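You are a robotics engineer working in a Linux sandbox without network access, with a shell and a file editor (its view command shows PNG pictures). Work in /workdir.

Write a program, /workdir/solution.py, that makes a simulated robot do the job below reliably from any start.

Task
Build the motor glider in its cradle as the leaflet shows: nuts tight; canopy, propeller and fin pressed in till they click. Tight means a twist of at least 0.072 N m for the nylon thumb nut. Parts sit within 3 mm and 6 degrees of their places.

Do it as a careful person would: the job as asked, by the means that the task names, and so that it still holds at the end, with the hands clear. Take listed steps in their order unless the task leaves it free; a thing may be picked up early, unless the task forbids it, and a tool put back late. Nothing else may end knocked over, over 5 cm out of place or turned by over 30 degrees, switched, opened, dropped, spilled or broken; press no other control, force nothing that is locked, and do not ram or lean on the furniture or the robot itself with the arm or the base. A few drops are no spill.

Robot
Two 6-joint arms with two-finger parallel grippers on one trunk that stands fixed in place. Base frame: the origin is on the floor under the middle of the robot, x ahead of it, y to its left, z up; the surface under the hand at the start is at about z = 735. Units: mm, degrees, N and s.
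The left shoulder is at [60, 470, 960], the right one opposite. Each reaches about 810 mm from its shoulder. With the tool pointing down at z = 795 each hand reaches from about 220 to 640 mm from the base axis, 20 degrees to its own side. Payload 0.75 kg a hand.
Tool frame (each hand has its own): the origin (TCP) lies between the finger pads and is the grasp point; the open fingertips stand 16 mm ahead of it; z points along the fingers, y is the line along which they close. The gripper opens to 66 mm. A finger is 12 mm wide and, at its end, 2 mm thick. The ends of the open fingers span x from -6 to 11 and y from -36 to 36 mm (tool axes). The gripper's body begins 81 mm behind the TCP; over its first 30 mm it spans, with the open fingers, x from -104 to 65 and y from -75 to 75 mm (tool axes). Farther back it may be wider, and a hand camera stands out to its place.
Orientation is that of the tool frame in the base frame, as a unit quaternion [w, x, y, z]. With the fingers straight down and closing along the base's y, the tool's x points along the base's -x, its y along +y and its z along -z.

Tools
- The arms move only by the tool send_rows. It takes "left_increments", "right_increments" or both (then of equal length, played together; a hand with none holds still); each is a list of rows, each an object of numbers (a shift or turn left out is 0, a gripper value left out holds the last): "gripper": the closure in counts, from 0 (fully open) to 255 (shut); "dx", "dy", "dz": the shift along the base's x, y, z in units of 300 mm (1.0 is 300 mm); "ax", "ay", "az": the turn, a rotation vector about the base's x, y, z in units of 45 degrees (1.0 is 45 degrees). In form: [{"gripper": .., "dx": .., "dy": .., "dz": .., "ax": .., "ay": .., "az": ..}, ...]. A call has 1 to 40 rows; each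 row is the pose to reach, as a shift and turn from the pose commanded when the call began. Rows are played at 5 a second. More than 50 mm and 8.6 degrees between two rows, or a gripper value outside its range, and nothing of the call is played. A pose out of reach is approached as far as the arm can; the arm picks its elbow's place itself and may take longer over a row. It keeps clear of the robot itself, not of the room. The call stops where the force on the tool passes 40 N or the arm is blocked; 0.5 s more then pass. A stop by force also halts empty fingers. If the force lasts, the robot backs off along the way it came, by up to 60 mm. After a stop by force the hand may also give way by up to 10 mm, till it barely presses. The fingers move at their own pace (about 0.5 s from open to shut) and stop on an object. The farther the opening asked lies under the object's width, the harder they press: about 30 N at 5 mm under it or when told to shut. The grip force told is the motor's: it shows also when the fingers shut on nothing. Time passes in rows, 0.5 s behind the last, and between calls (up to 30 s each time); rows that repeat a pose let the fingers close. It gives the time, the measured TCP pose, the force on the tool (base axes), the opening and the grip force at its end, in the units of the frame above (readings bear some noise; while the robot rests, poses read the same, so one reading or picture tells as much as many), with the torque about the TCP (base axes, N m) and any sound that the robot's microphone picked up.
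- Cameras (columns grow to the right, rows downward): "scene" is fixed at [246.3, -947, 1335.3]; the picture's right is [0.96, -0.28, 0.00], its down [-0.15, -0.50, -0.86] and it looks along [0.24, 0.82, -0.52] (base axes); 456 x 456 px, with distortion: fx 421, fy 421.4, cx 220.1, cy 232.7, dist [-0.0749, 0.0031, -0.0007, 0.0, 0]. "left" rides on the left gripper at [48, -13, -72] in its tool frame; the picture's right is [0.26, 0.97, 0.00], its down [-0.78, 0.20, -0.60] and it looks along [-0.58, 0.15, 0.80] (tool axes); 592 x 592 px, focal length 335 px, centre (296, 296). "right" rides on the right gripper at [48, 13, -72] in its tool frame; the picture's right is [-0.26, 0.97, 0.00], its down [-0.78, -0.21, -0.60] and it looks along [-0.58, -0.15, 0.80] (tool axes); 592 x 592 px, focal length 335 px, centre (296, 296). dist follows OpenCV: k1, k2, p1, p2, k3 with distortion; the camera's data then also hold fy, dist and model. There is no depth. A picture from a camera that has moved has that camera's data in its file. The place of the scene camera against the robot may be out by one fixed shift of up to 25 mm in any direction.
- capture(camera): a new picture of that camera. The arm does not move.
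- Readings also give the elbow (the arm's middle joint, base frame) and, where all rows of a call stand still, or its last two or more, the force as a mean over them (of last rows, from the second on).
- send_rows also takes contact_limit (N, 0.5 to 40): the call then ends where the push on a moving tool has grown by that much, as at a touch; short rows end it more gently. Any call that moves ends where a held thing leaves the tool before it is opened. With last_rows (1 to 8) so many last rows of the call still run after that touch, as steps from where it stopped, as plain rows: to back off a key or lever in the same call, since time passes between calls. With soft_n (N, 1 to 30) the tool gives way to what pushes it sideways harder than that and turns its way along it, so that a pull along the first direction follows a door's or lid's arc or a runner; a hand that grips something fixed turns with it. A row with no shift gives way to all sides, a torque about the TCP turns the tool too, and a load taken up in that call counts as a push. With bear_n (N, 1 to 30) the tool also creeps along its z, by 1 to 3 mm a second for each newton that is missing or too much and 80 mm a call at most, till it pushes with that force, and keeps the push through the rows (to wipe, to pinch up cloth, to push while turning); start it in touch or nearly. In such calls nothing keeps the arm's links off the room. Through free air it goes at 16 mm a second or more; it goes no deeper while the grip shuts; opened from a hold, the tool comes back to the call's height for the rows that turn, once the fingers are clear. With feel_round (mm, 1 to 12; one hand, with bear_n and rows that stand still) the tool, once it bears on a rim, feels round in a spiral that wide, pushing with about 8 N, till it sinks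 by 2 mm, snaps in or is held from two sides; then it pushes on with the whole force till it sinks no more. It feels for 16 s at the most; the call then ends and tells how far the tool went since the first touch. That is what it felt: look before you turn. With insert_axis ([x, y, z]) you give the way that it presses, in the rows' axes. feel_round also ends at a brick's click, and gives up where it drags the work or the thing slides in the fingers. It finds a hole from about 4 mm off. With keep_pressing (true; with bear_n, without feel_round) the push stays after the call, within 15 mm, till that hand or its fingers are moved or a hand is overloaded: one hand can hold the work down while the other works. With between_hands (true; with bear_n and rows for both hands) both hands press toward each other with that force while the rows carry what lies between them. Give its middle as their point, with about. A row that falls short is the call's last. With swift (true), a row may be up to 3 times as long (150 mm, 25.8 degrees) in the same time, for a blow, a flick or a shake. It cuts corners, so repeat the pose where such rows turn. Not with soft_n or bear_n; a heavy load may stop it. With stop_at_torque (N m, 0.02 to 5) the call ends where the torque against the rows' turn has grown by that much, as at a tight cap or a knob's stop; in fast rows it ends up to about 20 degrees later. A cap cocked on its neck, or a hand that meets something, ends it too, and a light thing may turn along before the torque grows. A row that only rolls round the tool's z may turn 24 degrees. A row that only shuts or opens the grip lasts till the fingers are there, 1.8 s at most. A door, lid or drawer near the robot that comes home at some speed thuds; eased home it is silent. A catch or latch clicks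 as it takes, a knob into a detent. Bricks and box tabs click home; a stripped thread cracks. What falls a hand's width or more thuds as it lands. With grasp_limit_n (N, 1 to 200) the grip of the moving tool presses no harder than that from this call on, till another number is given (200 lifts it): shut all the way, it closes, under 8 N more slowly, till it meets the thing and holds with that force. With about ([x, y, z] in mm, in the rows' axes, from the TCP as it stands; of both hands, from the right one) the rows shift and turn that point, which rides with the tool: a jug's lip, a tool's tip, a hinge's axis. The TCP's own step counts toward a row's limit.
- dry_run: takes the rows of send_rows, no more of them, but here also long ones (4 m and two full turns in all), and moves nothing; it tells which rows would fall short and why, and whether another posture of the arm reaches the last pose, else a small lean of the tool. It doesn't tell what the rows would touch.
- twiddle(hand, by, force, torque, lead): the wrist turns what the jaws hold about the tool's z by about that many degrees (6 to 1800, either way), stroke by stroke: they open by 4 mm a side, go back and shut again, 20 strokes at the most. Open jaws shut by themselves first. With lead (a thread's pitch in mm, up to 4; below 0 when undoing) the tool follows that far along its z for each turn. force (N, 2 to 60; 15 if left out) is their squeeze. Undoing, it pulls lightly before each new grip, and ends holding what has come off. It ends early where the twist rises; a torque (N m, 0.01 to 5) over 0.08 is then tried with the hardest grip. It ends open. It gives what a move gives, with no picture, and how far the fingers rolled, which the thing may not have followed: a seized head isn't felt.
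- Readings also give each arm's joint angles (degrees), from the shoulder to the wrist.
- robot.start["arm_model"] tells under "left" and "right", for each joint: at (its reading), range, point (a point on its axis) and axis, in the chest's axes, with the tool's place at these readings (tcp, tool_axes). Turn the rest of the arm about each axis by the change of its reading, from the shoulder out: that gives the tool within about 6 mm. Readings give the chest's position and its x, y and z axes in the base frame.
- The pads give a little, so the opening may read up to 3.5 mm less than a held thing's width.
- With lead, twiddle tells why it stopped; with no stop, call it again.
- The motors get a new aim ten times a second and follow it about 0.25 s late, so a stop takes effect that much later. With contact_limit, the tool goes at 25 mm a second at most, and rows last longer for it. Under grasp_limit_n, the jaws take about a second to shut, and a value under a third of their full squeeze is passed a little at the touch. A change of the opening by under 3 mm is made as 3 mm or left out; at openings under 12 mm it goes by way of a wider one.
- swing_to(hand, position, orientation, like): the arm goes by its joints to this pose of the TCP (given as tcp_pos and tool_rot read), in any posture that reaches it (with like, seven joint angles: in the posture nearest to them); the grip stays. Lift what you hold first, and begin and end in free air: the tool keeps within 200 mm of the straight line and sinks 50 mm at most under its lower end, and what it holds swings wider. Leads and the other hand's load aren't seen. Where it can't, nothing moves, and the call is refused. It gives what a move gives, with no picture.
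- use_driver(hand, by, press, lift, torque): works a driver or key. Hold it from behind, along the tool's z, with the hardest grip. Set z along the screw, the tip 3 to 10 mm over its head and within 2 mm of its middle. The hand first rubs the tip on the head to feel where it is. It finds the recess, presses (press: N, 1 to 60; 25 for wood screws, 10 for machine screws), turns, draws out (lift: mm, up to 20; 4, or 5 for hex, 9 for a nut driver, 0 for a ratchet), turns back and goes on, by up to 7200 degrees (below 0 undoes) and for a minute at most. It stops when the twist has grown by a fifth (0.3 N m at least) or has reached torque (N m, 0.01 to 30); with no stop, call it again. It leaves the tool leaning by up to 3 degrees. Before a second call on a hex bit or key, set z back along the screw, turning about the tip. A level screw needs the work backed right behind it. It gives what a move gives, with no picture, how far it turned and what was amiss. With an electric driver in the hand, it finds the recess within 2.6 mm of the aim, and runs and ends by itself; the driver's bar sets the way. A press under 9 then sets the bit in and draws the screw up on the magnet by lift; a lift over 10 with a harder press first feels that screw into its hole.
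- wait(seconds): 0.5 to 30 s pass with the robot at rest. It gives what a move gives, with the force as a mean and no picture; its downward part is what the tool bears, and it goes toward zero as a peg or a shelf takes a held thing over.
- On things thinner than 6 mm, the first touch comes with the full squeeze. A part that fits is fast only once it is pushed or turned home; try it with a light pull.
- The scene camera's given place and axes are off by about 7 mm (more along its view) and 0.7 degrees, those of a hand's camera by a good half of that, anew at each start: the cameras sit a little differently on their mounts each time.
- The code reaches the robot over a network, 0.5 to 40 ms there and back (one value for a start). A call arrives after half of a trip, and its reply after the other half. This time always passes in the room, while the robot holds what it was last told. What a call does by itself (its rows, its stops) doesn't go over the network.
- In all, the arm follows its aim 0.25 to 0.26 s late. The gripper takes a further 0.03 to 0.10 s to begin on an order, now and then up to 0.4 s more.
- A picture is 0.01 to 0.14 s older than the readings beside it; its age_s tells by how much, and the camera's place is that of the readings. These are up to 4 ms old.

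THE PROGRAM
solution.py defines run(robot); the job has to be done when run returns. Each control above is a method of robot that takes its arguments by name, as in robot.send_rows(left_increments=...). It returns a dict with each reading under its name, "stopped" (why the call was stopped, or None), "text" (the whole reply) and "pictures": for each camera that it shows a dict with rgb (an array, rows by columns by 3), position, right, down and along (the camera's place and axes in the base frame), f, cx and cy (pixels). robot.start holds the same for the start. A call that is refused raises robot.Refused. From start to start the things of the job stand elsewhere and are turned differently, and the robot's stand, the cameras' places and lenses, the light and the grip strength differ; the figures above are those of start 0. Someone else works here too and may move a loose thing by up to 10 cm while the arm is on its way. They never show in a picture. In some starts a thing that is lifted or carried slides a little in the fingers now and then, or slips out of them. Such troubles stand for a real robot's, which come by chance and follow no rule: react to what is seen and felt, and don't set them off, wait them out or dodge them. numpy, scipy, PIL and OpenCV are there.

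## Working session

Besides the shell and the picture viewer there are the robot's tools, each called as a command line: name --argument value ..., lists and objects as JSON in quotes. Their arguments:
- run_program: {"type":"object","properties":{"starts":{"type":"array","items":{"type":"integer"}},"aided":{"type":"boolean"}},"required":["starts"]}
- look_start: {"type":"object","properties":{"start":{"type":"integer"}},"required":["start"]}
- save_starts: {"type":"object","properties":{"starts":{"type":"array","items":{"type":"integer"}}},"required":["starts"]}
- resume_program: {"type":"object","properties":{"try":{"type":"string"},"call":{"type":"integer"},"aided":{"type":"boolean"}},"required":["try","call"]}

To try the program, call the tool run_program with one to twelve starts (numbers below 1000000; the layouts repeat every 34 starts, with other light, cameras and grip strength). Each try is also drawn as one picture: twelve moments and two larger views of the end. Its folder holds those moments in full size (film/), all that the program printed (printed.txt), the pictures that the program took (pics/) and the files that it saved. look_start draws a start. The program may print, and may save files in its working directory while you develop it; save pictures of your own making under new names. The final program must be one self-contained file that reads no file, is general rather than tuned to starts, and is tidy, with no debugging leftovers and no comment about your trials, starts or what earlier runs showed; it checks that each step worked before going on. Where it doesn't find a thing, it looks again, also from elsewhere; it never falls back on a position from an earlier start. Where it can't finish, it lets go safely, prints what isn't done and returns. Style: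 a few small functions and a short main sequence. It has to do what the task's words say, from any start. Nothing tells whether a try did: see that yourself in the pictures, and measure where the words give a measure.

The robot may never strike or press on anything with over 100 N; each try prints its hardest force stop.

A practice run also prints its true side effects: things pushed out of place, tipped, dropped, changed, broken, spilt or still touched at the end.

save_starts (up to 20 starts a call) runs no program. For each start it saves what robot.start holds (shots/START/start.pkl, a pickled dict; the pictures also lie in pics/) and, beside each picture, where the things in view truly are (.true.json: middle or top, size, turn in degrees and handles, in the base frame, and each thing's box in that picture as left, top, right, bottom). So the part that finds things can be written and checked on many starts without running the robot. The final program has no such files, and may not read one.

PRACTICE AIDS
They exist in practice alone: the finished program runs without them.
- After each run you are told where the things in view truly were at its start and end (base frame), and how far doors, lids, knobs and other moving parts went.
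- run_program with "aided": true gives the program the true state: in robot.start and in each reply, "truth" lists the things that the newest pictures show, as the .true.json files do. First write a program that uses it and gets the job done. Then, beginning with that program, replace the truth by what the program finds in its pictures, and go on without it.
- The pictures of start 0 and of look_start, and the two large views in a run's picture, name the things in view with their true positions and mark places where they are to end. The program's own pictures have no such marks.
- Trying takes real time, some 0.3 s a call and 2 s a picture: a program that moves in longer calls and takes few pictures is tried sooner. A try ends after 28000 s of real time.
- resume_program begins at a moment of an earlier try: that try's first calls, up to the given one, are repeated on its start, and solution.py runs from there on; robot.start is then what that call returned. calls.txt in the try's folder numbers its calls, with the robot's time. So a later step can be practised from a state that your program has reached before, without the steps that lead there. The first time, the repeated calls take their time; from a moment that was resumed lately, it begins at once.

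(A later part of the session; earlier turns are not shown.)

```bash
cd /workdir; cat src/f_plan.py src/g_find.py
```

```text
from e_kit import *  #DEV


# ---------------------------------------------------------------- planning

Carry = collections.namedtuple('Carry', 'arm grip start take end last')


def room(things, points, slack=0.0):
    """The least room between some points and the things."""
    return min(shape.distance(apply(inv(frame), points), np.broadcast_to(slack, len(points))) for shape, frame in things)


def assembled(parts):
    """The fuselage with these parts in their seats."""
    shapes = [FUSELAGE] + [part.shape.at(part.seat) for part in parts]
    return Shape([solid for shape in shapes for solid in shape.solids], [mark for shape in shapes for mark in shape.marks])


class Bench:
    """The arms and what is known of the things on the table."""

    def __init__(self, robot):
        self.robot, self.arms = robot, [Arm(robot, side) for side in ('left', 'right')]
        self.parts, self.glider, self.fuselage = kit(), FUSELAGE, FUSELAGE_HOME

    def board_distance(self):
        return np.mean([arm.board[0, 3] for arm in self.arms])

    def set_done(self, part, done):
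        part.done = done
        self.glider = assembled([part for part in self.parts if part.done])

    def things(self, but=None):
        away = [but] + [arm.load for arm in self.arms]
        lying = [(part.shape, part.frame) for part in self.parts if part not in away and not part.done and part.frame is not None]
        return [(GROUND, pose()), (STANDS, pose()), (self.glider, self.fuselage)] + lying

    def landmarks(self):
        """The big things by which the board is known."""
        shapes = [shape.at(frame) for shape, frame in self.things() if shape is self.glider or shape is WING]
        return Shape([solid for shape in shapes for solid in shape.solids], [MAT] + shapes[0].marks[:3])

    def opening(self, part, frame, hold, width):
        """How far the fingers can open round a part that lies at a frame without touching anything, or None."""
        things, tool = self.things(part), frame @ hold
        for gap in np.minimum(width + np.array([1.5, 22, 14, 7]), 66):
            points, slack = hand_cloud(gap)
            free = all(room([thing], apply(tool, points), slack) > max(gap - width, 5) / 10 for thing in things)
            if gap < width + 2 and not free:
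                break
            if gap > width + 2 and free and (part.foam or room([(part.shape, inv(hold))], points) > 2):
                return gap
        return None

    def hold_costs(self, part, frames, way=Z, skew=(0, 0)):
        """How awkward each grip is for each arm with the part at each frame; inf where it is out of reach."""
        tools = askew(np.asarray(frames)[:, None] @ part.grips, *skew)
        leans = np.degrees(np.arccos(np.clip(-tools[..., 2, 2], -1, 1)))
        fair = leans < np.where(tools[..., 2, 0] > 0, 46, 56)
        costs = np.full((len(frames), len(self.arms), len(part.grips)), np.inf, 'f4')
        for index, arm in enumerate(self.arms):
            strains = [strain(arm.joints_at(pose(way * height) @ tools[fair])) for height in (0, part.depth + 8)]
            costs[:, index][fair] = (leans[fair] / 25) ** 2 + np.maximum(*strains)
        return costs + part.costs + norm(skew) / 3

    def spots(self, part, beyond):
        """Free places for putting a part down, that far from the board's middle line or more, and how crowded each is."""
        half = norm(part.shape.high - part.shape.low) / 2
        places = corners(np.arange(-145, 130, 15), [y for y in range(-420, 421, 30) if abs(y) >= beyond], [0])
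        things = self.things(part)[1:] + [(assembled(self.parts), self.fuselage)]
        free = np.min([solid.distance(apply(inv(frame), places + lift * Z)) for shape, frame in things for solid in shape.solids
                       for lift in (8, 50, 90)], 0)
        free = np.minimum(np.minimum(free, 70), (BOARD_HALF - np.abs(places[:, :2])).min(1) + 8) - half
        chosen = []
        for index in np.argsort(-free):
            if free[index] > 6 and all(norm(places[index] - places[other]) > 70 for other in chosen):
                chosen.append(index)
        return places[chosen], 25 / (free[chosen] + 10)

    def stops(self, part, rests, beyond=0):
        """Frames in which a part could be put down, and the costs of holding it there."""
        places, crowded = self.spots(part, beyond)
        frames = np.array([pose(place, turn * Z) @ rest for place in places for turn in range(0, 360, 30) for rest in rests]).reshape(-1, 4, 4)
        return frames, self.hold_costs(part, frames) + np.repeat(crowded, 12 * len(rests))[:, None, None]

    def chain(self, part, takes, goals, stops=None):
        """The cheapest way to one of the goals, with up to two stops: its cost and its first carry, or None.

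        Takes are the ways to pick the part up, as (frame, skew) with the costs of each grip; those found blocked are struck out.
        """
        (starts, first), ends = takes, len(goals[0])
        frames, costs = goals if stops is None else map(np.concatenate, zip(goals, stops))
        free = functools.cache(lambda node, grip: self.opening(part, frames[node], part.grips[grip], part.widths[grip]))
        while True:
            onward, stages = np.where(np.arange(len(frames)) < ends, 0, np.inf), []
            for _ in range(3):
                totals = costs + onward[:, None, None]
                stages.append((totals.argmin(0), costs + totals.min(0)))
                onward = np.minimum(onward, stages[-1][1].min((1, 2)) + 4)
            totals = first + totals.min(0)
            for start, arm, grip in zip(*np.unravel_index(np.argsort(totals, None)[:np.isfinite(totals).sum()], totals.shape)):
                frame, skew = starts[start]
                take = inv(frame) @ askew(frame @ part.grips[grip], *skew)
                if self.opening(part, frame, take, part.widths[grip]):
                    break
                first[start, :, grip] = np.inf
            else:
                return None
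            node = stages.pop()[0][arm, grip]
            carry, needs = Carry(self.arms[arm], grip, frame, take, frames[node], node < ends), [(node, grip)]
            while node >= ends:
                targets, finish = stages.pop()
                hold = np.unravel_index(finish[node].argmin(), finish[node].shape)
                needs += [(node, hold[1]), (targets[hold], hold[1])]
                node = targets[hold]
            blocked = [need for need in needs if not free(*need)]
            if not blocked:
                return totals[start, arm, grip], carry
            for node, grip in blocked:
                costs[node, :, grip] = np.inf

    def takes(self, part, skews=SKEWS):
        frames = part.frame @ part.twins
        return [(frame, skew) for skew in skews for frame in frames], np.concatenate([self.hold_costs(part, frames, Z, skew) for skew in skews])

    def seats(self, part):
        frames = self.fuselage @ part.seat @ part.twins
        return frames, 2 * self.hold_costs(part, frames, part.way)

    def plan(self, part, aside=False):
        """The next carry toward a part's seat or to a place aside, by way of free places where that is much easier, or None."""
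        takes, goals = self.takes(part), self.stops(part, part.rests[:1], 270) if aside else self.seats(part)
        best = self.chain(part, takes, goals)
        for rests, fair in ((part.rests[:1], 8), (part.rests[:3], 1000)):
            if best is None or (best[0] > fair and part.home is None):
                best = self.chain(part, takes, goals, self.stops(part, rests))

    def stays_in_reach(self, part):
        """Whether a part will still be easy to take when the parts before it have been built in."""
        glider, self.glider = self.glider, assembled(self.parts[:self.parts.index(part)])
        best = self.chain(part, self.takes(part, SKEWS[:1]), self.seats(part))
        self.glider = glider
        return best is not None and best[0] < 9

    def route(self, arm, goal, gap):
        """Joint angles that lead to the goal's, over whatever is in the way."""
        points = np.r_[hand_cloud(gap)[0][::4], np.zeros((0, 3)) if arm.load is None else apply(arm.hold, arm.load.cloud)]

        def clearance(joints):
            return room(self.things(), apply(arm.tool_at(joints), points))

        needed = min(20, clearance(arm.joints) - 1, clearance(goal) - 1)
        for lift in (0, 4, 8, 14, 22, 32):
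            up = np.array([0, -lift, 0, 0, 0, 0])
            path = [arm.joints + up, goal + up, goal] if lift else [goal]
            over = subdivided([arm.joints + up, goal + up], 15, 6)
            if all(clearance(joints) > (20 if lift else needed) for joints in over):
                break
        return path

    def travel(self, arm, goal, gap=None):
        """Takes a hand to a pose in free air; the other hand makes way first."""
        other = self.arms[arm is self.arms[0]]
        if other.aim is None and min(norm((other.tool - tool)[:2, 3]) for tool in np.linspace(arm.tool, goal, 6)) < 400:
            self.park(other)
        joints = np.clip(arm.joints_at(goal), LOWEST - 4, HIGHEST + 4)
        arm.follow(self.route(arm, joints, arm.gap if gap is None else max(gap, arm.gap)), gap)

    def park(self, arm):
        if not arm.parked:
            arm.follow(self.route(arm, arm.rest, 66), 66 if arm.load is None else None)
from f_plan import *  #DEV


# ---------------------------------------------------------------- finding and measuring

CELLS = corners(np.arange(-225, 351, 25), np.arange(-550, 551, 25), [3])
SQUARES = 49.5 * np.array([0 * X, X, -X, Y, -Y])


def screens(bench, arm, but=None):
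    """What may hide a part from an arm's camera."""
    held = [] if arm.load in (None, but) else [(arm.load.shape, arm.tool @ arm.hold)]
    return bench.things(but)[1:] + [arm.hand] + held


def looking_at(arm, target, distance, azimuth, elevation):
    """The tool's pose with its camera that far from a target, looking down on it."""
    turn = rot(azimuth * Z) @ rot((elevation + 127) * Y)
    return pose(target - distance * rot(azimuth * Z) @ rot(elevation * Y) @ X - turn @ arm.mount[:3, 3], turn)


def find_bearings(bench, arm, count):
    """Looks at the board from several sides until the arm knows where it stands, and on which of the grid's squares."""
    side, landmarks, votes = np.array([1, 1 if arm.side == 'left' else -1, 1]), bench.landmarks(), []
    for target, azimuth, elevation, gap in 2 * [((-20, 120, 0), -45, 60, 66), ((0, 300, 0), 15, 70, 30), ((20, 330, 0), -10, 50, 66),
                                                ((-60, 40, 0), -60, 70, 66), ((-80, 250, 0), -25, 75, 66)]:
        bench.travel(arm, looking_at(arm, side * target, 300, side[1] * azimuth, elevation), gap if arm.mount_quality else 66)
        picture = arm.capture()
        arm.find_fingers(picture)
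        view = arm.look(picture, landmarks)
        if arm.located:
            votes.append([view.fit(landmarks, pose(shift), spread(1, 1, 0.1, 0.1, 0.1, 0.1), [arm.hand], (4, 2))[2] for shift in SQUARES])
            note('squares', votes[-1])  #DEV
        if len(votes) >= count:
            best, second = np.argsort(np.sum(votes, 0))[:-3:-1]
            if best == 0 and np.sum(votes, 0)[best] > np.sum(votes, 0)[second] + 30:
                return
            if best != 0:
                arm.board_moved(SQUARES[best], 0.1)
                votes = []
    raise Trouble('the board is not found')


def outlooks(bench):
    """Poses from which a hand can look round, each with the cells that its camera has in plain sight."""
    result = []
    for arm, waist, far, high, lean in itertools.product(bench.arms, range(-60, 61, 15), range(300, 651, 70), (-60, 20), (-20, 0, 20)):
        tool = arm.ends(arm.errors)[0] @ pose(turn=waist * Z) @ pose((far, 0, high), (180 - lean) * Y)
        if -170 < tool[0, 3] < 230 and abs(tool[1, 3]) < 470 and strain(arm.joints_at(tool)) < 2:
            view = View.planned(tool @ arm.mount)
            pixels, away = view.project(CELLS), norm(CELLS - view.camera[:3, 3], axis=1)
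            seen = view.inside(pixels, 35) & (away < 420)
            for shape, frame in bench.things()[1:3] + [(fingers(66), tool)]:
                seen[seen] = view.depths(pixels[seen], shape, frame).min(0) > away[seen] - 12
            result.append((arm, tool, seen))
    return result


def search(bench, wanted):
    """Looks round until these parts are found, first near where they were last."""
    hope = np.where(np.all(np.abs(CELLS[:, :2]) < BOARD_HALF + 40, 1), 1.0, 0.2)
    for part in wanted:
        if part.lost_at is not None:
            hope += 20 * (norm((CELLS - part.lost_at)[:, :2], axis=1) < 120)
    choices = outlooks(bench)
    for attempt in range(16):
        if all(part.frame is not None for part in wanted):
            return
        arm, tool, seen = choices.pop(np.argmax([hope @ seen for _, _, seen in choices]))
        bench.travel(arm, tool, 66)
        spot_parts(bench, arm, arm.look())
        hope *= np.where(seen, 0.1, 1)
    raise Trouble(f"not found: {', '.join(part.name for part in wanted if part.frame is None)}")


def measure(bench, arm, view, part):
    """Refines where a resting part is; tells whether it is there."""
    middle = apply(part.frame, part.shape.middle)
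    frame, _, agree, expected = view.fit(part.shape, part.frame, spread(4, 4, 0.2, 0.3, 0.3, 8), screens(bench, arm, part), (12, 6, 3, 2), middle)
    note('measure', part.name, agree, expected, between(part.frame, frame, middle))  #DEV
    if agree > max(12, 0.55 * expected):
        part.frame = frame
        return True
    return False


def squashed(arm):
    """The shape of the held part; foam is narrower in the grip."""
    if not arm.load.foam:
        return arm.load.shape
    return arm.load.shape.at(np.diag([*(1 + (min((arm.gap + 1) / arm.width, 1) - 1) * arm.hold[1, :3].round() ** 2), 1]))


def measure_load(bench, arm, view, doubt, turns=((0, 0, 0),)):
    """Refines how a part sits in the fingers, in which it may have made one of some turns; searches farther where it has slipped."""
    tool, part, shape = arm.tool, arm.load, squashed(arm)
    pinch, others = apply(tool, PINCH), screens(bench, arm, part)
    guesses = [tool @ moved(arm.hold, np.r_[0, 0, 0, turn], PINCH) for turn in turns]
    fits = [max((view.fit(shape, guess, turned(doubt, tool), others, (10, 5, 3, 2), pinch) for guess in guesses), key=quality)]
    arm.hold = inv(tool) @ (guesses[0] if len(turns) == 1 else fits[0][0])
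    if quality(fits[0]) < 0.75:
        shifts = corners(np.arange(-9, 10, 1.5), [0], np.arange(-6, 10, 1.5))
        holds = [moved(arm.hold, np.r_[0, 0, 0, turn * Y], PINCH) for turn in range(-24, 25, 4)]
        scores = np.array([view.contrasts(shape, tool @ hold, shifts @ hold[:3, :3]) for hold in holds])
        turn, shift = np.unravel_index(scores.argmax(), scores.shape)
        fits.append(view.fit(shape, tool @ moved(holds[turn], shifts[shift]), turned(spread(2, 1, 2, 2, 4, 2), tool), others, (8, 5, 3, 2), pinch))
    frame, _, agree, expected = fits[-1] if quality(fits[-1]) > max(0.6, quality(fits[0]) + 0.15) else fits[0]
    note('load', part.name, [fit[2:] for fit in fits], between(arm.hold, inv(tool) @ frame, PINCH))  #DEV
    if agree > max(12, 0.45 * expected):
        arm.hold = inv(tool) @ frame


def measure_glider(bench, arm, view, point, slid, sunk):
    """Refines where the glider lies; it has a little play in its cradle and gives under a push."""
    others = [thing for thing in screens(bench, arm) if thing[0] is not bench.glider]
    guess = moved(FUSELAGE_HOME, bench.fuselage[1, 3] * Y)
    frame, _, agree, expected = view.fit(bench.glider, guess, spread(0.7, slid, sunk, sunk / 4, 0.7, 0.2), others, (10, 5, 3, 2), point)
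    note('glider', agree, expected, between(FUSELAGE_HOME, frame, point))  #DEV
    if agree > max(20, 0.5 * expected):
        bench.fuselage = frame


def is_seated(bench, arm, view, part):
    """Measures a part that has been let go, and tells whether it is in its seat."""
    middle = apply(part.frame, part.shape.middle)
    measure_glider(bench, arm, view, middle, 1.5, 0.3)
    seat = bench.fuselage @ part.seat
    fits = [view.fit(part.shape, guess, doubt, screens(bench, arm, part), (10, 5, 3, 2), middle)
            for guess, doubt in ((seat, spread(0.5, 0.5, 0.4, 1, 1, 1)), (part.frame, spread(2, 2, 2, 4, 4, 4)))]
    frame, _, agree, expected = fits[quality(fits[1]) > quality(fits[0]) + 0.08]
    miss = between(seat, frame, middle)
    note('seated', part.name, [fit[2:] for fit in fits], miss)  #DEV
    part.frame = frame if agree > max(12, 0.5 * expected) else None
    return part.frame is not None and norm(miss[:2]) < 2.2 and miss[2] < 2 and norm(miss[3:5] if len(part.twins) > 2 else miss[3:]) < 5
```

```bash
cd /workdir; cat src/h_job.py src/i_main.py
```

```text
from g_find import *  #DEV


# ---------------------------------------------------------------- taking and putting down

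def rehearse(arm, goal, straight, way=Z):
    """Practises an approach short of its end, until the hand arrives on the mark."""
    for attempt in range(4):
        arm.close_in(goal, straight, way)
        miss = arm.miss(goal, apply(goal, PINCH))
        note('rehearsed', miss)  #DEV
        if norm(miss[:3]) < 2.5:
            break


def arrive(arm, goal, straight, way=Z):
    """Comes to a pose, again if the hand ends off the mark."""
    for attempt in range(6):
        arm.close_in(goal, straight, way)
        miss = arm.miss(goal, apply(goal, PINCH))
        note('arrived', miss, arm.force)  #DEV
        if norm(miss[:3]) < 1.6 + 0.4 * attempt:
            return
    raise Trouble('the hand does not get there')


def holds(arm):
    return arm.squeeze > 1 and (arm.width / 4 if arm.load.foam else arm.width - 4.5) < arm.gap < arm.width + 3


def pick(bench, arm, part, grip, hold):
    """Takes a part off the table with the tool at a pose in the part's frame; it ends in the grip of that number."""
    width = part.widths[grip]
    pinch, points = apply(part.frame @ hold, PINCH), apply(part.frame, part.cloud)
    rise = points[norm((points - pinch)[:, :2], axis=1) < 45, 2].max() - pinch[2] + 6
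    bench.travel(arm, pose((rise + 10) * Z) @ part.frame @ hold @ pose(-25 * Z), bench.opening(part, part.frame, hold, width))
    for rehearsed in (False, True):
        if not measure(bench, arm, arm.look(), part):
            part.frame = None
            raise Trouble(f'the {part.name} is not where it was')
        if not rehearsed:
            rehearse(arm, pose((rise + 2) * Z) @ part.frame @ hold, rise)
    arrive(arm, part.frame @ hold, rise)
    arm.grip(part.clasp)
    arm.step([np.zeros(6)] * 2, part.clasp)
    arm.load, arm.hold, arm.width = part, inv(arm.tool) @ part.frame, width
    note('gripped', arm.gap, arm.squeeze, width, between(hold, inv(arm.hold))[:3], arm.force)  #DEV
    if not holds(arm):
        raise Trouble(f'the {part.name} was missed')
    arm.hold[1, 3] -= apply(arm.hold @ hold, PINCH)[1]
    skew = rotvec(inv(part.grips[grip]) @ hold)
    measure_load(bench, arm, arm.look(), spread(2, 1, 1, 2, 1, 3), np.linspace(skew, 0 * skew, 1 + round(norm(skew) / 6)))
    arm.glide(pose((part.depth + 15) * Z) @ arm.tool)


def release(bench, arm):
    """Opens the fingers and draws them clear."""
    part = arm.load
    part.frame, arm.load = arm.tool @ arm.hold, None
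    arm.grip(bench.opening(part, part.frame, inv(arm.hold), arm.width) or arm.width + 7)
    arm.glide(pose(35 * Z) @ arm.tool)


def look_at_load(bench, arm, doubt):
    view = arm.look()
    if not holds(arm):
        raise Trouble(f'the {arm.load.name} has slipped out')
    measure_load(bench, arm, view, doubt)
    return view


def put_down(bench, arm, frame):
    """Sets the held part down on the board."""
    bench.travel(arm, pose(40 * Z) @ frame @ inv(arm.hold))
    look_at_load(bench, arm, spread(0.7, 0.3, 0.7, 0.3, 1, 0.3))
    goal = frame @ inv(arm.hold)
    rehearse(arm, pose(12 * Z) @ goal, 12)
    arm.close_in(pose(-Z) @ goal, 12)
    arm.push(goal, -Z, frame[:3, 3], 2)
    arm.relax()
    part = arm.load
    release(bench, arm)
    part.frame = moved(frame, (part.frame - frame)[:3, 3] * (1, 1, 0))


# ---------------------------------------------------------------- seating

def seat_at(bench, part, height):
    return bench.fuselage @ pose(part.way * height) @ part.seat


def holding(bench, arm, height):
    """The tool's pose with the held part that far out of its seat."""
    return seat_at(bench, arm.load, height) @ inv(arm.hold)


def offset(bench, arm):
    """How far the held part is out of its seat, and how far beside it."""
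    shift = between(seat_at(bench, arm.load, 0), arm.tool @ arm.hold)[:3]
    return shift @ arm.load.way, shift - shift @ arm.load.way * arm.load.way


def check_load(bench, arm, slid, sunk):
    """Measures the held part and the glider from where the hand is."""
    view = look_at_load(bench, arm, spread(0.7, 0.3, 0.7, 0.5, 2, 0.3))
    measure_glider(bench, arm, view, seat_at(bench, arm.load, arm.load.depth)[:3, 3], slid, sunk)
    note('offset', *offset(bench, arm), rotvec(arm.tool @ arm.hold @ inv(seat_at(bench, arm.load, 0))))  #DEV


def peephole(bench, arm):
    """A pose near the seat in which the held part hides little of it."""
    part, mouth, choices = arm.load, seat_at(bench, arm.load, arm.load.depth)[:3, 3], []
    for shift in ((0, 0, 25), (-30, 0, 25), (30, 0, 25), (0, -45, 30), (0, 45, 30), (0, 70, 25), (-65, 0, 25), (65, 0, 25)):
        tool = pose(shift) @ holding(bench, arm, part.depth + 5)
        view = View.planned(tool @ arm.mount)
        points, tangents, _ = view.samples(bench.glider, bench.fuselage, [(part.shape, tool @ arm.hold), (fingers(arm.gap), tool)])
        weights = 1 / (1 + (norm(apply(bench.fuselage, points) - mouth, axis=1) / 60) ** 2)
        free = room(bench.things(), apply(tool @ arm.hold, part.cloud)) > 10
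        choices.append((min(*(weights @ tangents[:, :2] ** 2), 12) - norm(shift) / 15 + 100 * free - min(strain(arm.joints_at(tool)), 50), tool))
    return max(choices, key=lambda choice: choice[0])[1]


def hover(bench, arm):
    """Measures the seat, and brings the held part in front of it."""
    part = arm.load
    bench.travel(arm, peephole(bench, arm))
    check_load(bench, arm, 3, 0.3)
    tool = holding(bench, arm, 0)
    if room(bench.things(), apply(tool, hand_cloud(arm.gap)[0])) < -2 or strain(arm.joints_at(tool), 6) == np.inf:
        raise Trouble(f'the {part.name} sits badly in the fingers')
    rehearse(arm, holding(bench, arm, part.depth + 7), 12, part.way)
    check_load(bench, arm, 0.3, 0.3)


def enter(bench, arm):
    """Offers the held part to its seat a few times; tells whether it went in instead of meeting the rim."""
    part, allowance = arm.load, np.zeros(3)
    height = part.depth - 7
    for attempt in range(6):
        arm.close_in(pose(allowance) @ holding(bench, arm, height), 12 - allowance @ part.way, part.way)
        out, aside = offset(bench, arm)
        note('peck', out - height, aside, arm.force)  #DEV
        allowance = 0.4 * aside + (out - height) * part.way
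        if out < height + 3 or attempt == 2:
            check_load(bench, arm, 1, 2)
            if offset(bench, arm)[0] < height + 3.5:
                return True
    return False


def poise(bench, arm):
    """Brings the held part exactly over its seat, to drop in when it is let go; tells whether it is there."""
    part, allowance = arm.load, np.zeros(3)
    for attempt in range(14):
        arm.close_in(pose(allowance + BIAS) @ holding(bench, arm, part.depth + 0.5), 8)
        out, aside = offset(bench, arm)
        note('poise', out, aside, arm.force)  #DEV
        aside -= BIAS  #DEV
        allowance = 0.4 * aside
        if norm(aside) < 0.5 + attempt / 25 and out < part.depth + 2:
            return True
    return False


BIAS = np.zeros(3)  #DEV
def press(bench, arm):
    """Pushes the held part home, lightly or harder and harder until it clicks; tells whether it got there."""
    part, allowance, clicked = arm.load, np.zeros(3), False
    for force in np.arange(3, 27, 2.5) if part.clicks else [2]:
        clicked = bool(arm.push(pose(allowance) @ holding(bench, arm, 0), -force * part.way, seat_at(bench, part, 0)[:3, 3], 2).get('heard'))
        out, aside = offset(bench, arm)
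        allowance -= 0.7 * aside
        note('push', force, out, aside, arm.force)  #DEV
        if clicked or norm(aside) > 5:
            break
    arm.relax()
    return clicked if part.clicks else out < 2


# ---------------------------------------------------------------- the board

HANDY, NEAREST, LONGEST_PULL = 430, 378, 150


def fingertip(point, lean):
    """The pose of the shut fingers at a point, leaning away from the robot."""
    turn = rot((180 - lean) * Y)
    return pose(point - turn @ PINCH, turn)


def touch(bench, arm, points):
    """Brings the shut fingers down to the handiest free one of some points; gives their pose there."""
    cloud, slack = hand_cloud(0)
    tools = [fingertip(point, lean) for point in points for lean in range(0, 31, 10)]
    for tool in sorted(tools, key=lambda tool: strain(arm.joints_at(tool)) + 5 * tool[2, 2]):
        if room(bench.things()[1:], apply(tool, cloud), slack) > 15:
            bench.travel(arm, pose(50 * Z) @ tool, 0)
            arm.look()
            rehearse(arm, pose(25 * Z) @ tool, 10)
            arm.close_in(tool, 25)
            return tool
    raise Trouble('there is no free place to touch the board')


def haul(bench, arms, stroke, force):
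    """Slides the board along x with the hands that bear on it, each giving that force, and finds it again."""
    starts, rows = [arm.tool for arm in arms], {}
    shares = (1 - np.cos(np.pi * np.clip(np.arange(-4, 36) / 28, 0, 1))) / 2
    efforts = np.interp(np.arange(40), (-1, 4, 32, 37), (0, force, force, 0))
    for arm, start in zip(arms, starts):
        path = [pose(share * stroke) @ start for share in shares]
        aims = [arm.pushing(tool, effort * X, apply(tool, PINCH)) for tool, effort in zip(path, efforts)]
        rows[arm.side + '_increments'] = as_rows([between(tool_for(arm.joints), tool_for(aim)) for aim in aims])
    reply = bench.robot.send_rows(**rows)
    for arm in arms:
        arm.read(reply)
    shift = np.mean([(arm.tool - start)[:3, 3] for arm, start in zip(arms, starts)], 0) * (1, 1, 0)
    note('stroke', [between(start, arm.tool) for arm, start in zip(arms, starts)], arms[0].force)  #DEV
    for arm in bench.arms:
        arm.board_moved(shift)
    for arm in arms:
        arm.grip(arm.gap + 25 * (force < 0))
        arm.glide(pose((-30, 0, 45)) @ arm.tool)
    for part in bench.parts:
        if part.frame is not None and apply(part.frame, part.cloud)[:, 2].min() < -3:
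            part.frame, part.lost_at = None, part.frame[:3, 3] - shift
    for arm in bench.arms:
        find_bearings(bench, arm, 1)
    note('board', [arm.board[:3, 3] for arm in bench.arms], [heading(arm.board) for arm in bench.arms])  #DEV


def draw_board(bench, distance):
    """Draws the board nearer by the cradle's middle post."""
    tool = fingertip(POST, 40)
    arm, way = min(bench.arms, key=lambda arm: -arm.joints_at(tool)[2]), -tool[:3, 2]
    for attempt in range(3):
        if bench.board_distance() < distance + 16 + 18 * (distance == HANDY):
            return
        bench.travel(arm, pose(50 * way + 15 * Z) @ tool, POST_WIDTH + 24)
        arm.look()
        rehearse(arm, pose(25 * way) @ tool, 12, way)
        arrive(arm, tool, 25, way)
        arm.grip(0)
        note('post', arm.side, arm.gap, arm.miss(tool, POST))  #DEV
        if abs(arm.gap - POST_WIDTH) < 4:
            haul(bench, [arm], (distance - bench.board_distance()) * (X - 0.1 * np.sign(arm.shoulder[1]) * Y), -11)
        else:
            arm.glide(pose(45 * way) @ arm.tool, POST_WIDTH + 24)


def return_board(bench):
    """Pushes the board back by its near edge, with both hands."""
    for attempt in range(3):
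        if bench.board_distance() > bench.board_home - 15:
            return
        for arm in bench.arms:
            bench.park(arm)
        for arm, side in zip(bench.arms, (1, -1)):
            touch(bench, arm, corners([-208], side * np.arange(240, 361, 20), [-8]))
        haul(bench, bench.arms, (bench.board_home - bench.board_distance() + 6) * X, 6)


def hold_board(bench, arm):
    """Presses the board down with the shut fingers, so that it stays put under a push from the side."""
    tool = touch(bench, arm, corners(np.arange(-30, 91, 15), np.arange(-390, -239, 15), [0]))
    arm.push(tool, -25 * Z, apply(tool, PINCH))


# ---------------------------------------------------------------- the nuts

def roll(arm, turns, gaps):
    """Rolls the wrist through angles from where it was last sent, with a gap between the fingers for each."""
    axis = tool_for(arm.joints)[:3, 2]
    arm.step([np.r_[0, 0, 0, turn * axis] for turn in turns], gaps)


def straddle(bench, nut):
    """Brings the open fingers of the handier arm down round a nut on its stud; gives that arm."""
    centre, choices = seat_at(bench, nut, 7)[:3, 3], []
    for arm, lean, skew in itertools.product(bench.arms, range(0, 36, 2), (0, -25, 25)):
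        azimuth = arm.joints_at(fingertip(centre, 0))[0] + skew
        turn = rot(azimuth * Z) @ rot((180 - lean) * Y)
        tool = pose(centre - turn @ (PINCH - 1.2 * X), turn)
        choices.append((lean + abs(skew) / 5 + 2 * strain(arm.joints_at(pose(20 * Z) @ tool)), arm, tool))
    _, arm, tool = min(choices, key=lambda choice: choice[0])
    bench.travel(arm, pose(35 * Z) @ tool, 24)
    measure_glider(bench, arm, arm.look(), centre, 1, 0.3)
    tool = pose(seat_at(bench, nut, 7)[:3, 3] - centre) @ tool
    rehearse(arm, pose(12 * Z) @ tool, 12)
    arrive(arm, tool, 12)
    return arm


def resists(arm):
    """Twists the nut firmly from the wrist's middle position, and tells whether it holds out against that."""
    roll(arm, (-23, -46, -46, -46), (22, 22, 22, 10))
    twists = []
    for _ in range(2):
        roll(arm, (6, 12, 12), 10)
        twists.append(-arm.moment @ tool_for(arm.joints)[:3, 2])
    note('twist', twists, arm.gap, arm.squeeze)  #DEV
    roll(arm, (0, 22), (22, 22))
    return max(twists) > 0.11


def tighten(bench, nut):
    """Runs a nut down its stud with strokes of the wrist, until it has twice stood up to a firm twist."""
    arm, firm = straddle(bench, nut), 0
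    roll(arm, (17, 34), 22)
    for batch in range(24):
        roll(arm, 5 * [0, -23, -46, -68, -68, -46, -23, 0], 5 * (4 * [22] + 4 * [12 if firm else 13.6]))
        note('strokes', arm.gap, arm.squeeze, apply(arm.tool, PINCH), arm.force, arm.moment)  #DEV
        if not 14 < arm.gap < 19:
            break
        if batch > 7:
            firm = firm + 1 if resists(arm) else 0
        if firm == 2:
            break
    roll(arm, (0, 0, -17, -34), 24)
    arm.glide(pose(35 * Z) @ arm.tool)
    nut.seat[2, 3] = WING_TOP
    if firm < 2 or not is_seated(bench, arm, arm.look(), nut):
        raise Trouble('the nut is not tight')
from h_job import *  #DEV


# ---------------------------------------------------------------- the job

def carry(bench, part, aside=False):
    """Picks a part up. Gives the arm if its grip suits the seat; else puts the part where it can be taken better."""
    if part.frame is None:
        search(bench, [part])
    while not (plan := bench.plan(part, aside)):
        nearer = max(bench.board_distance() - 45, NEAREST, bench.board_home - LONGEST_PULL)
        if nearer > bench.board_distance() - 16:
            raise Trouble(f'the {part.name} cannot be reached')
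        draw_board(bench, nearer)
    arm, grip, part.frame, take, goal, last = plan
    note('PLAN', part.name, arm.side, grip, last, angle((part.frame @ take)[:3, 2], -Z), angle((goal @ part.grips[grip])[:3, 2], -Z), goal[:3, 3])  #DEV
    pick(bench, arm, part, grip, take)
    if last and not aside:
        part.seat = pose(part.seat[:3, 3], (inv(bench.fuselage) @ goal)[:3, :3])
        return arm
    put_down(bench, arm, goal)
    return None


def seat(bench, arm):
    """Puts the held part in its seat and lets go; tells whether it is there."""
    part, other = arm.load, bench.arms[arm is bench.arms[0]]
    if part.way @ Z == 0:
        hold_board(bench, other)
    for attempt in range(3):
        hover(bench, arm)
        note('CP', 'over%d' % bench.parts.index(part))  #DEV
        if poise(bench, arm) if part.drops else enter(bench, arm) and press(bench, arm):
            break
        arm.glide(pose((part.depth + 10) * part.way) @ arm.tool)
    else:
        raise Trouble(f'the {part.name} does not go in')
    release(bench, arm)
    if other.aim is not None:
        withdraw(other)
    return is_seated(bench, arm, arm.look(), part)


def withdraw(arm):
    arm.relax()
    arm.glide(pose(40 * Z) @ arm.tool)


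def install(bench, part):
    for attempt in range(5):
        arm = carry(bench, part)
        if arm:
            break
    if not arm or not seat(bench, arm):
        raise Trouble(f'the {part.name} is not in its seat')
    if part.name == 'nut':
        note('CP', 'on%d' % bench.parts.index(part))  #DEV
        tighten(bench, part)
    bench.set_done(part, True)
    note('CP', 'done%d' % bench.parts.index(part))  #DEV
```

```bash
cd /workdir/dev; cat harness.py x9.py x10.py x11.py; cat lg
```

```text
import sys,os,pickle,time,re
sys.path[:0]=['/workdir/src','/workdir/dev']
import numpy as np
np.set_printoptions(precision=2,suppress=True,linewidth=200)
import a_geom,d_arm,f_plan
from a_geom import *
S=dict(n=0,t=0,truth={},views=0,bench=None,tag='')
def fmt(a): return '%.2f'%a if isinstance(a,(float,np.floating)) else re.sub(r'\s+',' ',str(a))
def say(*a):
    if a[0]=='CP': return checkpoint(a[1])
    with open('log.txt','a') as f: f.write('%d %.0fs v%d '%(S['n'],S['t'],S['views']-1)+' '.join(map(fmt,a))+'\n')
a_geom.HOOKS[:]=[say]
class Logged:
    def __init__(s,r): s.r=r;s.start=r.start;s.Refused=r.Refused;s.keep(r.start)
    def keep(s,r):
        for t in r.get('truth') or []:
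            old=[u for u in S['truth'].get(t['name'],[]) if norm(np.subtract(u['centre'],t['centre']))>15]
            S['truth'][t['name']]=([t]+old)[:2 if 'nut' in t['name'] or 'servo' in t['name'] else 1]
    def __getattr__(s,name):
        def call(**k):
            r=getattr(s.r,name)(**k);S['n']+=1;S['t']=r.get('time',S['t']);s.keep(r)
            extra={a:b for a,b in r.items() if not a.startswith(('left','right','chest','time','text','stopped','pictures','truth','stops so','taken'))}
            if r.get('stopped') or extra: say('!!',r.get('stopped') or '',extra)
            if name!='capture':
                with open('calls.pkl','ab') as f: pickle.dump((S['n'],name,k,{a:b for a,b in r.items() if a not in('pictures','truth')}),f)
            return r
        return call
if not hasattr(d_arm.Arm,'look0'):
    d_arm.Arm.look0=d_arm.Arm.look
if not hasattr(d_arm.Arm,'calibrate0'): d_arm.Arm.calibrate0=d_arm.Arm.calibrate
def calibrate(self,camera,doubt):
    new=between(self.camera_at(self.errors),camera);self.calibrate0(camera,doubt);say('look',self.side[0],'new',new,'res',between(self.camera_at(self.errors),camera))
d_arm.Arm.calibrate=calibrate
def look(self,picture=None,landmarks=None):
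    picture=picture or self.capture();v=self.look0(picture,landmarks);B=S['bench']
    if not self.located: say('look',self.side[0],'no grid')
    dump(B,'v%03d.pkl'%S['views'],dict(pic=picture,camera=v.camera,side=self.side,truth=dict(S['truth'])));S['views']+=1
    return v
d_arm.Arm.look=look
def state(B):
    return dict(fuselage=B.fuselage,parts=[{k:v for k,v in p.__dict__.items() if k in('frame','done','sure','seat','lost_at')} for p in B.parts],
      arms=[{k:(B.parts.index(v) if k=='load' and v is not None else v) for k,v in a.__dict__.items() if k!='robot'} for a in B.arms],extra={k:v for k,v in B.__dict__.items() if k not in('arms','parts','fuselage','robot','glider')})
def dump(B,name,more={}):
    pickle.dump(dict(state=state(B),n=S['n'],**more),open(name,'wb'))
def restore(st,robot=None):
    B=f_plan.Bench.__new__(f_plan.Bench);B.parts=f_plan.kit();B.fuselage=st['fuselage'];B.arms=[];B.__dict__.update(st.get('extra',{}))
    for p,d in zip(B.parts,st['parts']): p.__dict__.update({k:v for k,v in d.items() if k!='seat' or 'seat2' in st.get('extra',{})})
    for d in st['arms']:
        a=d_arm.Arm.__new__(d_arm.Arm);a.aim=None;a.mount_quality=1;a.__dict__.update(d);a.robot=robot
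        if a.load is not None: a.load=B.parts[a.load]
        if len(a.errors)==18:
            a.errors=np.r_[a.errors,np.zeros(6)];P=np.zeros((24,24));P[:18,:18]=a.error_doubt*4;P[18:,18:]=d_arm.SCATTER;a.error_doubt=P;a.looked_from=a.joints;a.ready=a.located=True
        B.arms.append(a)
    B.robot=robot;B.glider=f_plan.assembled([p for p in B.parts if p.done])
    return B
def checkpoint(name): say('CHECKPOINT',name,S['n']);dump(S['bench'],'cp_%s.pkl'%name)
def begin(robot,resume=None,n=None):
    R=Logged(robot)
    if resume:
        d=pickle.load(open(resume,'rb'));B=restore(d['state'],R);S['n']=n or d['n']
        for a in B.arms:
            if a.side+'_tcp_pos' in robot.start: a.read(robot.start)
    else: B=f_plan.Bench(R)
    B.seat2=1;S['bench']=B;return R,B
def board():
    t=S['truth']['blue project board'][0];return pose((*t['centre'][:2],747),(0,0,(t['yaw']+180)%180-90))
def from_truth(B,only=None):
    b=inv(board())
    for name in('battery','receiver','servo','canopy','nut'):
        P=[p for p in B.parts if p.name==name and not p.done and (only is None or p is only)];T=[t for n,l in S['truth'].items() if name in n for t in l if t['centre'][2]<790]
        for p,t in zip(P,T): p.frame=b@pose((*t['centre'][:2],t['foot_top_z'][0]),(0,0,t['yaw']+90))
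def truth(name):
    b=inv(board());return [(apply(b,t['centre']),t['yaw']+90+heading(b),t['tilt'],np.array(t['foot_top_z'])-747) for n,l in S['truth'].items() if name in n for t in l]
def start_no(): return int(os.getcwd().split('start')[-1])
from harness import *
import i_main
from i_main import *
def search(B,parts):
    B.robot.capture(camera='scene');from_truth(B)
i_main.search=search
def wake(B):
    for arm in B.arms:
        p=B.robot.start['pictures'][arm.side];arm.find_fingers(p);arm.look(p,B.landmarks())
    for arm in B.arms: find_bearings(B,arm,3)
def tell(B):
    B.robot.capture(camera='scene');say('TRUTH',[(n.split()[-1][:4],np.round(t[0]).astype(int).tolist(),int(t[1]),t[2]) for n in('fuselage','batt','rece','servo','canopy','prop','tailpl','fin','wing','nut') for t in truth(n)])
def survey(B,n):
    hope=np.where(np.all(np.abs(CELLS[:, :2]) < BOARD_HALF + 40, 1), 1.0, 0.2);C=outlooks(B);S['truth'].clear();B.robot.capture(camera='scene')
    for i in range(n):
        arm,tool,seen=C.pop(np.argmax([hope@s for _,_,s in C]));hope*=np.where(seen,.1,1);B.travel(arm,tool,66);arm.look();say('survey',i)
    from_truth(B)
def run(robot):
    k=start_no();R,B=begin(robot)
    try:
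        wake(B);B.board_home=B.board_distance();checkpoint('seen')
        slide_board(B,HANDY,-1);checkpoint('pulled');survey(B,8);say(S['truth']['blue project board'][0]);checkpoint('found')
        for i in PLAN[k]:
            if i==8:
                for nut in B.parts[9:]:
                    for _ in range(3):
                        if B.parts.index(nut) in PLAN[k] and not B.stays_in_reach(nut): carry(B,nut,True)
            install(B,B.parts[i]);tell(B)
        if 8 not in PLAN[k]: slide_board(B,B.board_home,1);tell(B);say(S['truth']['blue project board'][0])
    except Trouble as t: say('TROUBLE',t);print('TROUBLE',t)
PLAN={9:(8,9),15:(8,10),16:(8,9),18:(6,7),22:(6,7),25:(6,7),30:(6,7),20:(4,5),28:(4,5),5:(4,5),19:(0,1,2),29:(2,3,1)}
from harness import *
import i_main,h_job
from i_main import *
from x9 import wake,tell
def search(B,parts):
    B.robot.capture(camera='scene');from_truth(B)
i_main.search=search
def tr(B,*names):
    B.robot.capture(camera='scene');say('TR',[(n,t[0].round(1).tolist(),round(t[1],1),t[2],t[3].tolist()) for n in names for t in truth(n)])
def release(bench,arm):
    part=arm.load;tr(bench,'fuselage',part.name);arm.look()
    part.frame, arm.load = arm.tool @ arm.hold, None
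    arm.grip(bench.opening(part, part.frame, inv(arm.hold), arm.width) or arm.width + 7)
    tr(bench,'fuselage',part.name);arm.look();say('pinch',apply(arm.tool,PINCH),arm.gap)
    arm.glide(pose(35 * Z) @ arm.tool);tr(bench,'fuselage',part.name)
i_main.release=release
TP={34:(12,0),40:(12,47),54:(8,47),57:(16,47)}
PLAN={34:(6,7),40:(6,7),54:(6,7),57:(6,7),68:(4,5),74:(4,5),88:(4,5),37:(8,9),42:(8,10),59:(8,),43:(2,3),35:(0,1)}
def run(robot):
    k=start_no();R,B=begin(robot)
    if k in TP:
        p=B.parts[6];p.clasp=TP[k][1];p.grips[:5,0,3]+=TP[k][0]-12
    try:
        wake(B);B.board_home=B.board_distance();checkpoint('seen');tell(B)
        draw_board(B,HANDY);checkpoint('pulled');S['truth'].clear();search(B,0);say(S['truth']['blue project board'][0]);tell(B)
        for i in PLAN[k]:
            if i==8:
                for nut in B.parts[9:]:
                    for _ in range(3):
                        if B.parts.index(nut) in PLAN[k] and not B.stays_in_reach(nut): carry(B,nut,True)
            install(B,B.parts[i]);tell(B)
        return_board(B);tell(B);say(S['truth']['blue project board'][0])
    except Trouble as t: say('TROUBLE',t);print('TROUBLE',t)
from harness import *
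import i_main,h_job
from i_main import *
from x9 import wake,tell
import x10
from x10 import tr
def search(B,parts):
    S['truth'].clear();B.robot.capture(camera='scene');from_truth(B)
i_main.search=search
db=h_job.draw_board
def draw(B,d):
    db(B,d);search(B,0)
i_main.draw_board=draw
BI={40:(0,0),54:(1,0),57:(0,1.2),74:(1.6,.8)}
WI={37:28.5,42:27,59:25.5,43:28}
PLAN={40:(6,7),54:(6,7),57:(6,7),74:(6,7),68:(4,5),91:(4,5),88:(4,5),45:(4,5),37:(8,9),42:(8,10),59:(8,9),43:(8,10)}
def run(robot):
    k=start_no();R,B=begin(robot)
    if k in BI: h_job.BIAS[:2]=BI[k]
    if k in WI: B.parts[8].clasp=WI[k]
    try:
        wake(B);B.board_home=B.board_distance();checkpoint('seen')
        draw(B,HANDY);checkpoint('pulled');say(S['truth']['blue project board'][0]);tell(B)
        for i in PLAN[k]:
            if i==8:
                for nut in B.parts[9:]:
                    for _ in range(3):
                        if B.parts.index(nut) in PLAN[k] and not B.stays_in_reach(nut): carry(B,nut,True)
            install(B,B.parts[i]);tell(B)
        return_board(B);tell(B);say(S['truth']['blue project board'][0])
    except Trouble as t: say('TROUBLE',t);print('TROUBLE',t)
#!/bin/bash
# usage: lg RUNPREFIX_start [from-line] ; prints the log without look lines
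d=$(ls -d /workdir/runs/$1* | head -1); grep -v ' look . new' $d/log.txt | grep -v -E ' (spare|mount|fingers) ' | cut -d' ' -f1,3- | sed 's/array//g; s/np.float64//g' | tail -n ${2:-200} | cut -c1-${W:-150}
```

```bash
cd /workdir; for s in 37 42 59 43; do echo == $s; W=210 dev/lg 043_start$s 12; done
```

```text
== 37
29 v11 {'name': 'blue project board', 'centre': [417.0, -20.0, 771.0], 'size': [900.0, 390.0, 72.0], 'yaw': -88.0, 'tilt': 0, 'foot_top_z': [735.0, 807.0]}
30 v11 TRUTH [('fuse', [16, -5, 68], 1, 0), ('batt', [-19, 316, 10], 64, 0), ('rece', [149, 385, 10], 199, 0), ('serv', [-30, -180, 13], 123, 0), ('serv', [-17, -352, 13], 51, 0), ('cano', [41, 227, 12], -80, 0
30 v11 PLAN wing right 8 True 10.00 10.00 [15. 28. 80.]
33 v12 measure wing 261 261 [ 1.49 0.19 -0.07 0.1 0.04 0.09]
34 v12 rehearsed [-0.9 1.79 2.16 0.16 -0.39 -0.19]
35 v12 rehearsed [-1.08 -1.57 0.33 -0.18 -0.03 -0.04]
36 v13 measure wing 208 208 [ 0.16 0.12 -0.22 -0.08 0.01 0.06]
37 v13 arrived [ 0.15 0.89 -0.32 -0.12 0.13 -0.04] [-0.9 -1.3 1. ]
39 v13 gripped 29.50 4.20 32 [ 1.89 -1.02 -0.98] [0.2 0. 3.1]
40 v14 load wing [(140, 145)] [-0.57 0.14 -0.06 -0.19 0.28 -0.49]
41 v14 !! stopped in row 4 (right hand): the held thing left the tool; the commanded pose is now the measured one {}
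41 v14 TROUBLE stopped in row 4 (right hand): the held thing left the tool; the commanded pose is now the measured one
== 42
30 v11 {'name': 'blue project board', 'centre': [419.0, 77.0, 771.0], 'size': [900.0, 390.0, 72.0], 'yaw': -92.0, 'tilt': 0, 'foot_top_z': [735.0, 807.0]}
31 v11 TRUTH [('fuse', [15, -1, 68], 0, 0), ('batt', [-103, 270, 10], 192, 0), ('rece', [262, 487, -5], -81, 90), ('serv', [-99, -338, 13], 86, 0), ('serv', [-154, -376, 13], 152, 0), ('cano', [58, 276, 12], 11
31 v11 PLAN wing left 5 True 0.00 0.00 [15. 28. 80.]
35 v12 measure wing 246 247 [ 0.62 0.03 0.12 0. 0.36 -0.02]
36 v12 rehearsed [ 2.13 0.84 2.56 -0.23 -0.15 -0.49]
37 v12 rehearsed [ 0.96 -0.48 0.86 -0.24 -0.14 0.08]
38 v13 measure wing 214 245 [ 0.14 0.02 -0.01 -0.21 -0.11 0.01]
39 v13 arrived [ 0.03 -0.37 -0.09 0.02 -0.09 0.06] [-0.4 1.7 1. ]
41 v13 gripped 28.30 7.60 32 [-0.91 0.68 -0.11] [-1. 1.4 3.2]
42 v14 load wing [(213, 219)] [-0.9 -0.13 -0.44 0.07 -0.05 -0.12]
43 v14 !! stopped in row 6 (left hand): the held thing left the tool; the commanded pose is now the measured one {}
43 v14 TROUBLE stopped in row 6 (left hand): the held thing left the tool; the commanded pose is now the measured one
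== 59
32 v12 {'name': 'blue project board', 'centre': [418.0, 27.0, 771.0], 'size': [900.0, 390.0, 72.0], 'yaw': -92.0, 'tilt': 0, 'foot_top_z': [735.0, 807.0]}
33 v12 TRUTH [('fuse', [15, 1, 68], 0, 0), ('batt', [109, 479, -4], -80, 90), ('serv', [-39, -169, 13], 125, 0), ('serv', [-24, -381, 13], 179, 0), ('cano', [171, 428, 12], 161, 0), ('prop', [5, 379, 21], 270, 
33 v12 PLAN wing left 1 True 10.00 10.00 [15. 28. 80.]
37 v13 measure wing 249 250 [ 0.83 -0.14 -0.06 -0.05 -0.13 0.03]
38 v13 rehearsed [ 3.64 1.06 2.54 0.08 0.04 -0. ]
39 v13 rehearsed [ 0.3 -0.59 1.78 -0.09 -0.43 -0.23]
40 v14 measure wing 250 251 [ 0.06 0.04 0.07 -0.18 0.3 0.01]
41 v14 arrived [-0.04 0.68 0.51 -0.28 -0.14 0.43] [-1.1 2.5 2.5]
43 v14 gripped 26.50 7.00 32 [0.8 0.02 0.14] [-0.5 3.3 2.3]
44 v15 load wing [(214, 226)] [-0.14 -0.22 -0.13 -0.6 0.16 -0.81]
45 v15 !! stopped in row 5 (left hand): the held thing left the tool; the commanded pose is now the measured one {}
45 v15 TROUBLE stopped in row 5 (left hand): the held thing left the tool; the commanded pose is now the measured one
== 43
31 v11 {'name': 'blue project board', 'centre': [428.0, -18.0, 771.0], 'size': [900.0, 390.0, 72.0], 'yaw': -88.0, 'tilt': 0, 'foot_top_z': [735.0, 807.0]}
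32 v11 TRUTH [('fuse', [19, -5, 69], 1, 12), ('batt', [185, 468, -4], 74, 90), ('rece', [141, 375, 10], -23, 0), ('serv', [-58, -422, 13], 77, 0), ('serv', [-85, -380, 13], 233, 0), ('cano', [38, 282, 12], 8, 0
32 v11 PLAN wing right 8 True 10.00 10.00 [15. 28. 80.]
35 v12 measure wing 197 197 [ 1.35 0.27 -0.01 0.01 0.07 0.1 ]
36 v12 rehearsed [-1.44 3.32 4.17 0.22 -0.48 -0.59]
37 v12 rehearsed [-0.24 -0.42 -1.44 -0.06 0.08 -0.48]
38 v13 measure wing 129 129 [ 0.25 -0.05 -0.05 0. 0.1 -0.03]
39 v13 arrived [0.4 0.16 1.26 0.21 0.02 0.08] [-1.1 -1.4 0.4]
41 v13 gripped 29.10 5.60 32 [ 0.02 -0.5 0.85] [-2.1 -2.1 1.4]
42 v14 load wing [(116, 116)] [ 0.31 0.16 -0.41 -0.64 0.6 -0.25]
43 v14 !! stopped in row 6 (right hand): the held thing left the tool; the commanded pose is now the measured one {}
43 v14 TROUBLE stopped in row 6 (right hand): the held thing left the tool; the commanded pose is now the measured one
```

```bash
cd /workdir; for s in 91 88; do echo == $s; W=230 dev/lg 043_start$s 22; done
```

```text
== 91
88 v26 offset 17.44 [-1.54 0. 25.52] [ 0.41 -0.6 -0.43]
89 v26 rehearsed [ 2.21 1.91 1.28 -0.32 0.04 0.12]
90 v26 rehearsed [ 0.29 -0.26 0. 0. 0.01 0.28]
91 v27 load propeller [(75, 240), (74, 250)] [ 0.42 0.01 -0.33 0.07 0.31 -0.26]
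91 v27 glider 70 84 [ 0.85 0.68 -0.14 0. 0.05 -0.03]
91 v27 offset 18.76 [0.17 0. 0.33] [ 0.07 -0.01 0.31]
91 v27 CHECKPOINT over5 91
92 v27 peck 1.28 [-0.66 0. -0.37] [-1.4 1.9 0.2]
93 v28 load propeller [(70, 240), (70, 251)] [ 0.25 -0.02 -0.22 0.09 1.12 -0.2 ]
93 v28 glider 87 108 [ 0.91 -0.67 -0.14 0.11 -0.15 -0.02]
93 v28 offset 7.65 [-0.44 0. -0.32] [-0.1 0.11 -0.15]
94 v28 push 3.00 1.39 [ 0.05 0. -0.67] [-3.8 9. 1.3]
95 v28 push 5.50 1.09 [ 0.14 0. -0.73] [-4.7 13.3 3.9]
96 v28 !!  {'heard': 'snap'}
96 v28 push 8.00 -0.04 [ 0.05 0. -0.51] [-2.6 15.4 3.7]
98 v28 TR [('fuselage', [15.0, -5.0, 68.0], (0.0), 0, [36.0, 100.0]), ('propeller', [15.0, 210.0, 56.0], (-90.0), 90, [25.0, 87.0])]
101 v29 TR [('fuselage', [15.0, -5.0, 68.0], (0.0), 0, [36.0, 100.0]), ('propeller', [15.0, 210.0, 56.0], (-90.0), 90, [25.0, 87.0])]
102 v30 pinch [ 16.2 214.67 55.4 ] 33.10
104 v30 TR [('fuselage', [15.0, -5.0, 68.0], (0.0), 0, [36.0, 100.0]), ('propeller', [15.0, 210.0, 56.0], (-90.0), 90, [25.0, 87.0])]
107 v31 glider 94 117 [ 0.77 -0.49 -0.11 0. 0.04 0.01]
107 v31 seated propeller [(59, 180), (107, 178)] [ 0.21 0.33 0.56 -4.21 -10.23 1.06]
107 v31 TROUBLE the propeller is not in its seat
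== 88
120 v33 rehearsed [ 1.15 3.87 2.95 0.04 -0.53 0.19]
121 v33 rehearsed [ 0.26 0.46 -0.16 -0.2 0.04 0.17]
122 v34 load propeller [(73, 229), (53, 243)] [ 0.98 0.1 -1.71 0.09 0.81 0.02]
122 v34 glider 81 97 [ 0.56 0.49 -0. 0. -0.05 0.09]
122 v34 offset 19.56 [ 0.29 0. -0.15] [-0.1 -0.09 0.16]
122 v34 CHECKPOINT over5 122
123 v34 peck 0.55 [ 0.58 0. -0.83] [-2.8 1.8 0. ]
124 v35 load propeller [(45, 211), (69, 228)] [ 0.13 0.25 -0.67 0. 0.2 0.03]
124 v35 glider 102 128 [ 0.79 -0.59 0.5 0.36 0.08 0.1 ]
124 v35 offset 6.47 [ 0.26 0. -1.45] [-0.42 -0.16 0.07]
125 v35 push 3.00 2.26 [ 0.61 0. -2.01] [-3. 8.5 -0.5]
126 v35 push 5.50 2.06 [ 0.68 0. -2.18] [-4. 11.8 0.9]
127 v35 push 8.00 1.88 [ 0.78 0. -2.23] [-3.8 15.6 -0.5]
128 v35 !!  {'heard': 'snap'}
128 v35 push 10.50 0.84 [-0.06 0. -2.32] [-1.6 18.9 0.8]
130 v35 TR [('fuselage', [15.0, -4.0, 68.0], (1.0), 0, [36.0, 101.0]), ('propeller', [13.0, 211.0, 57.0], (-90.0), 90, [20.0, 93.0])]
133 v36 TR [('fuselage', [15.0, -4.0, 68.0], (1.0), 0, [36.0, 100.0]), ('propeller', [13.0, 211.0, 56.0], (-89.0), 90, [19.0, 93.0])]
134 v37 pinch [ 15.15 216.03 53.88] 33.60
136 v37 TR [('fuselage', [15.0, -4.0, 68.0], (1.0), 0, [36.0, 100.0]), ('propeller', [13.0, 211.0, 56.0], (-89.0), 90, [19.0, 93.0])]
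139 v38 glider 112 131 [-0.12 -0.66 0.2 -0.01 -0.27 -0.09]
139 v38 seated propeller [(46, 169), (74, 165)] [ 0.06 1.27 -0.95 -4.83 -4.89 5.93]
139 v38 TROUBLE the propeller is not in its seat
```

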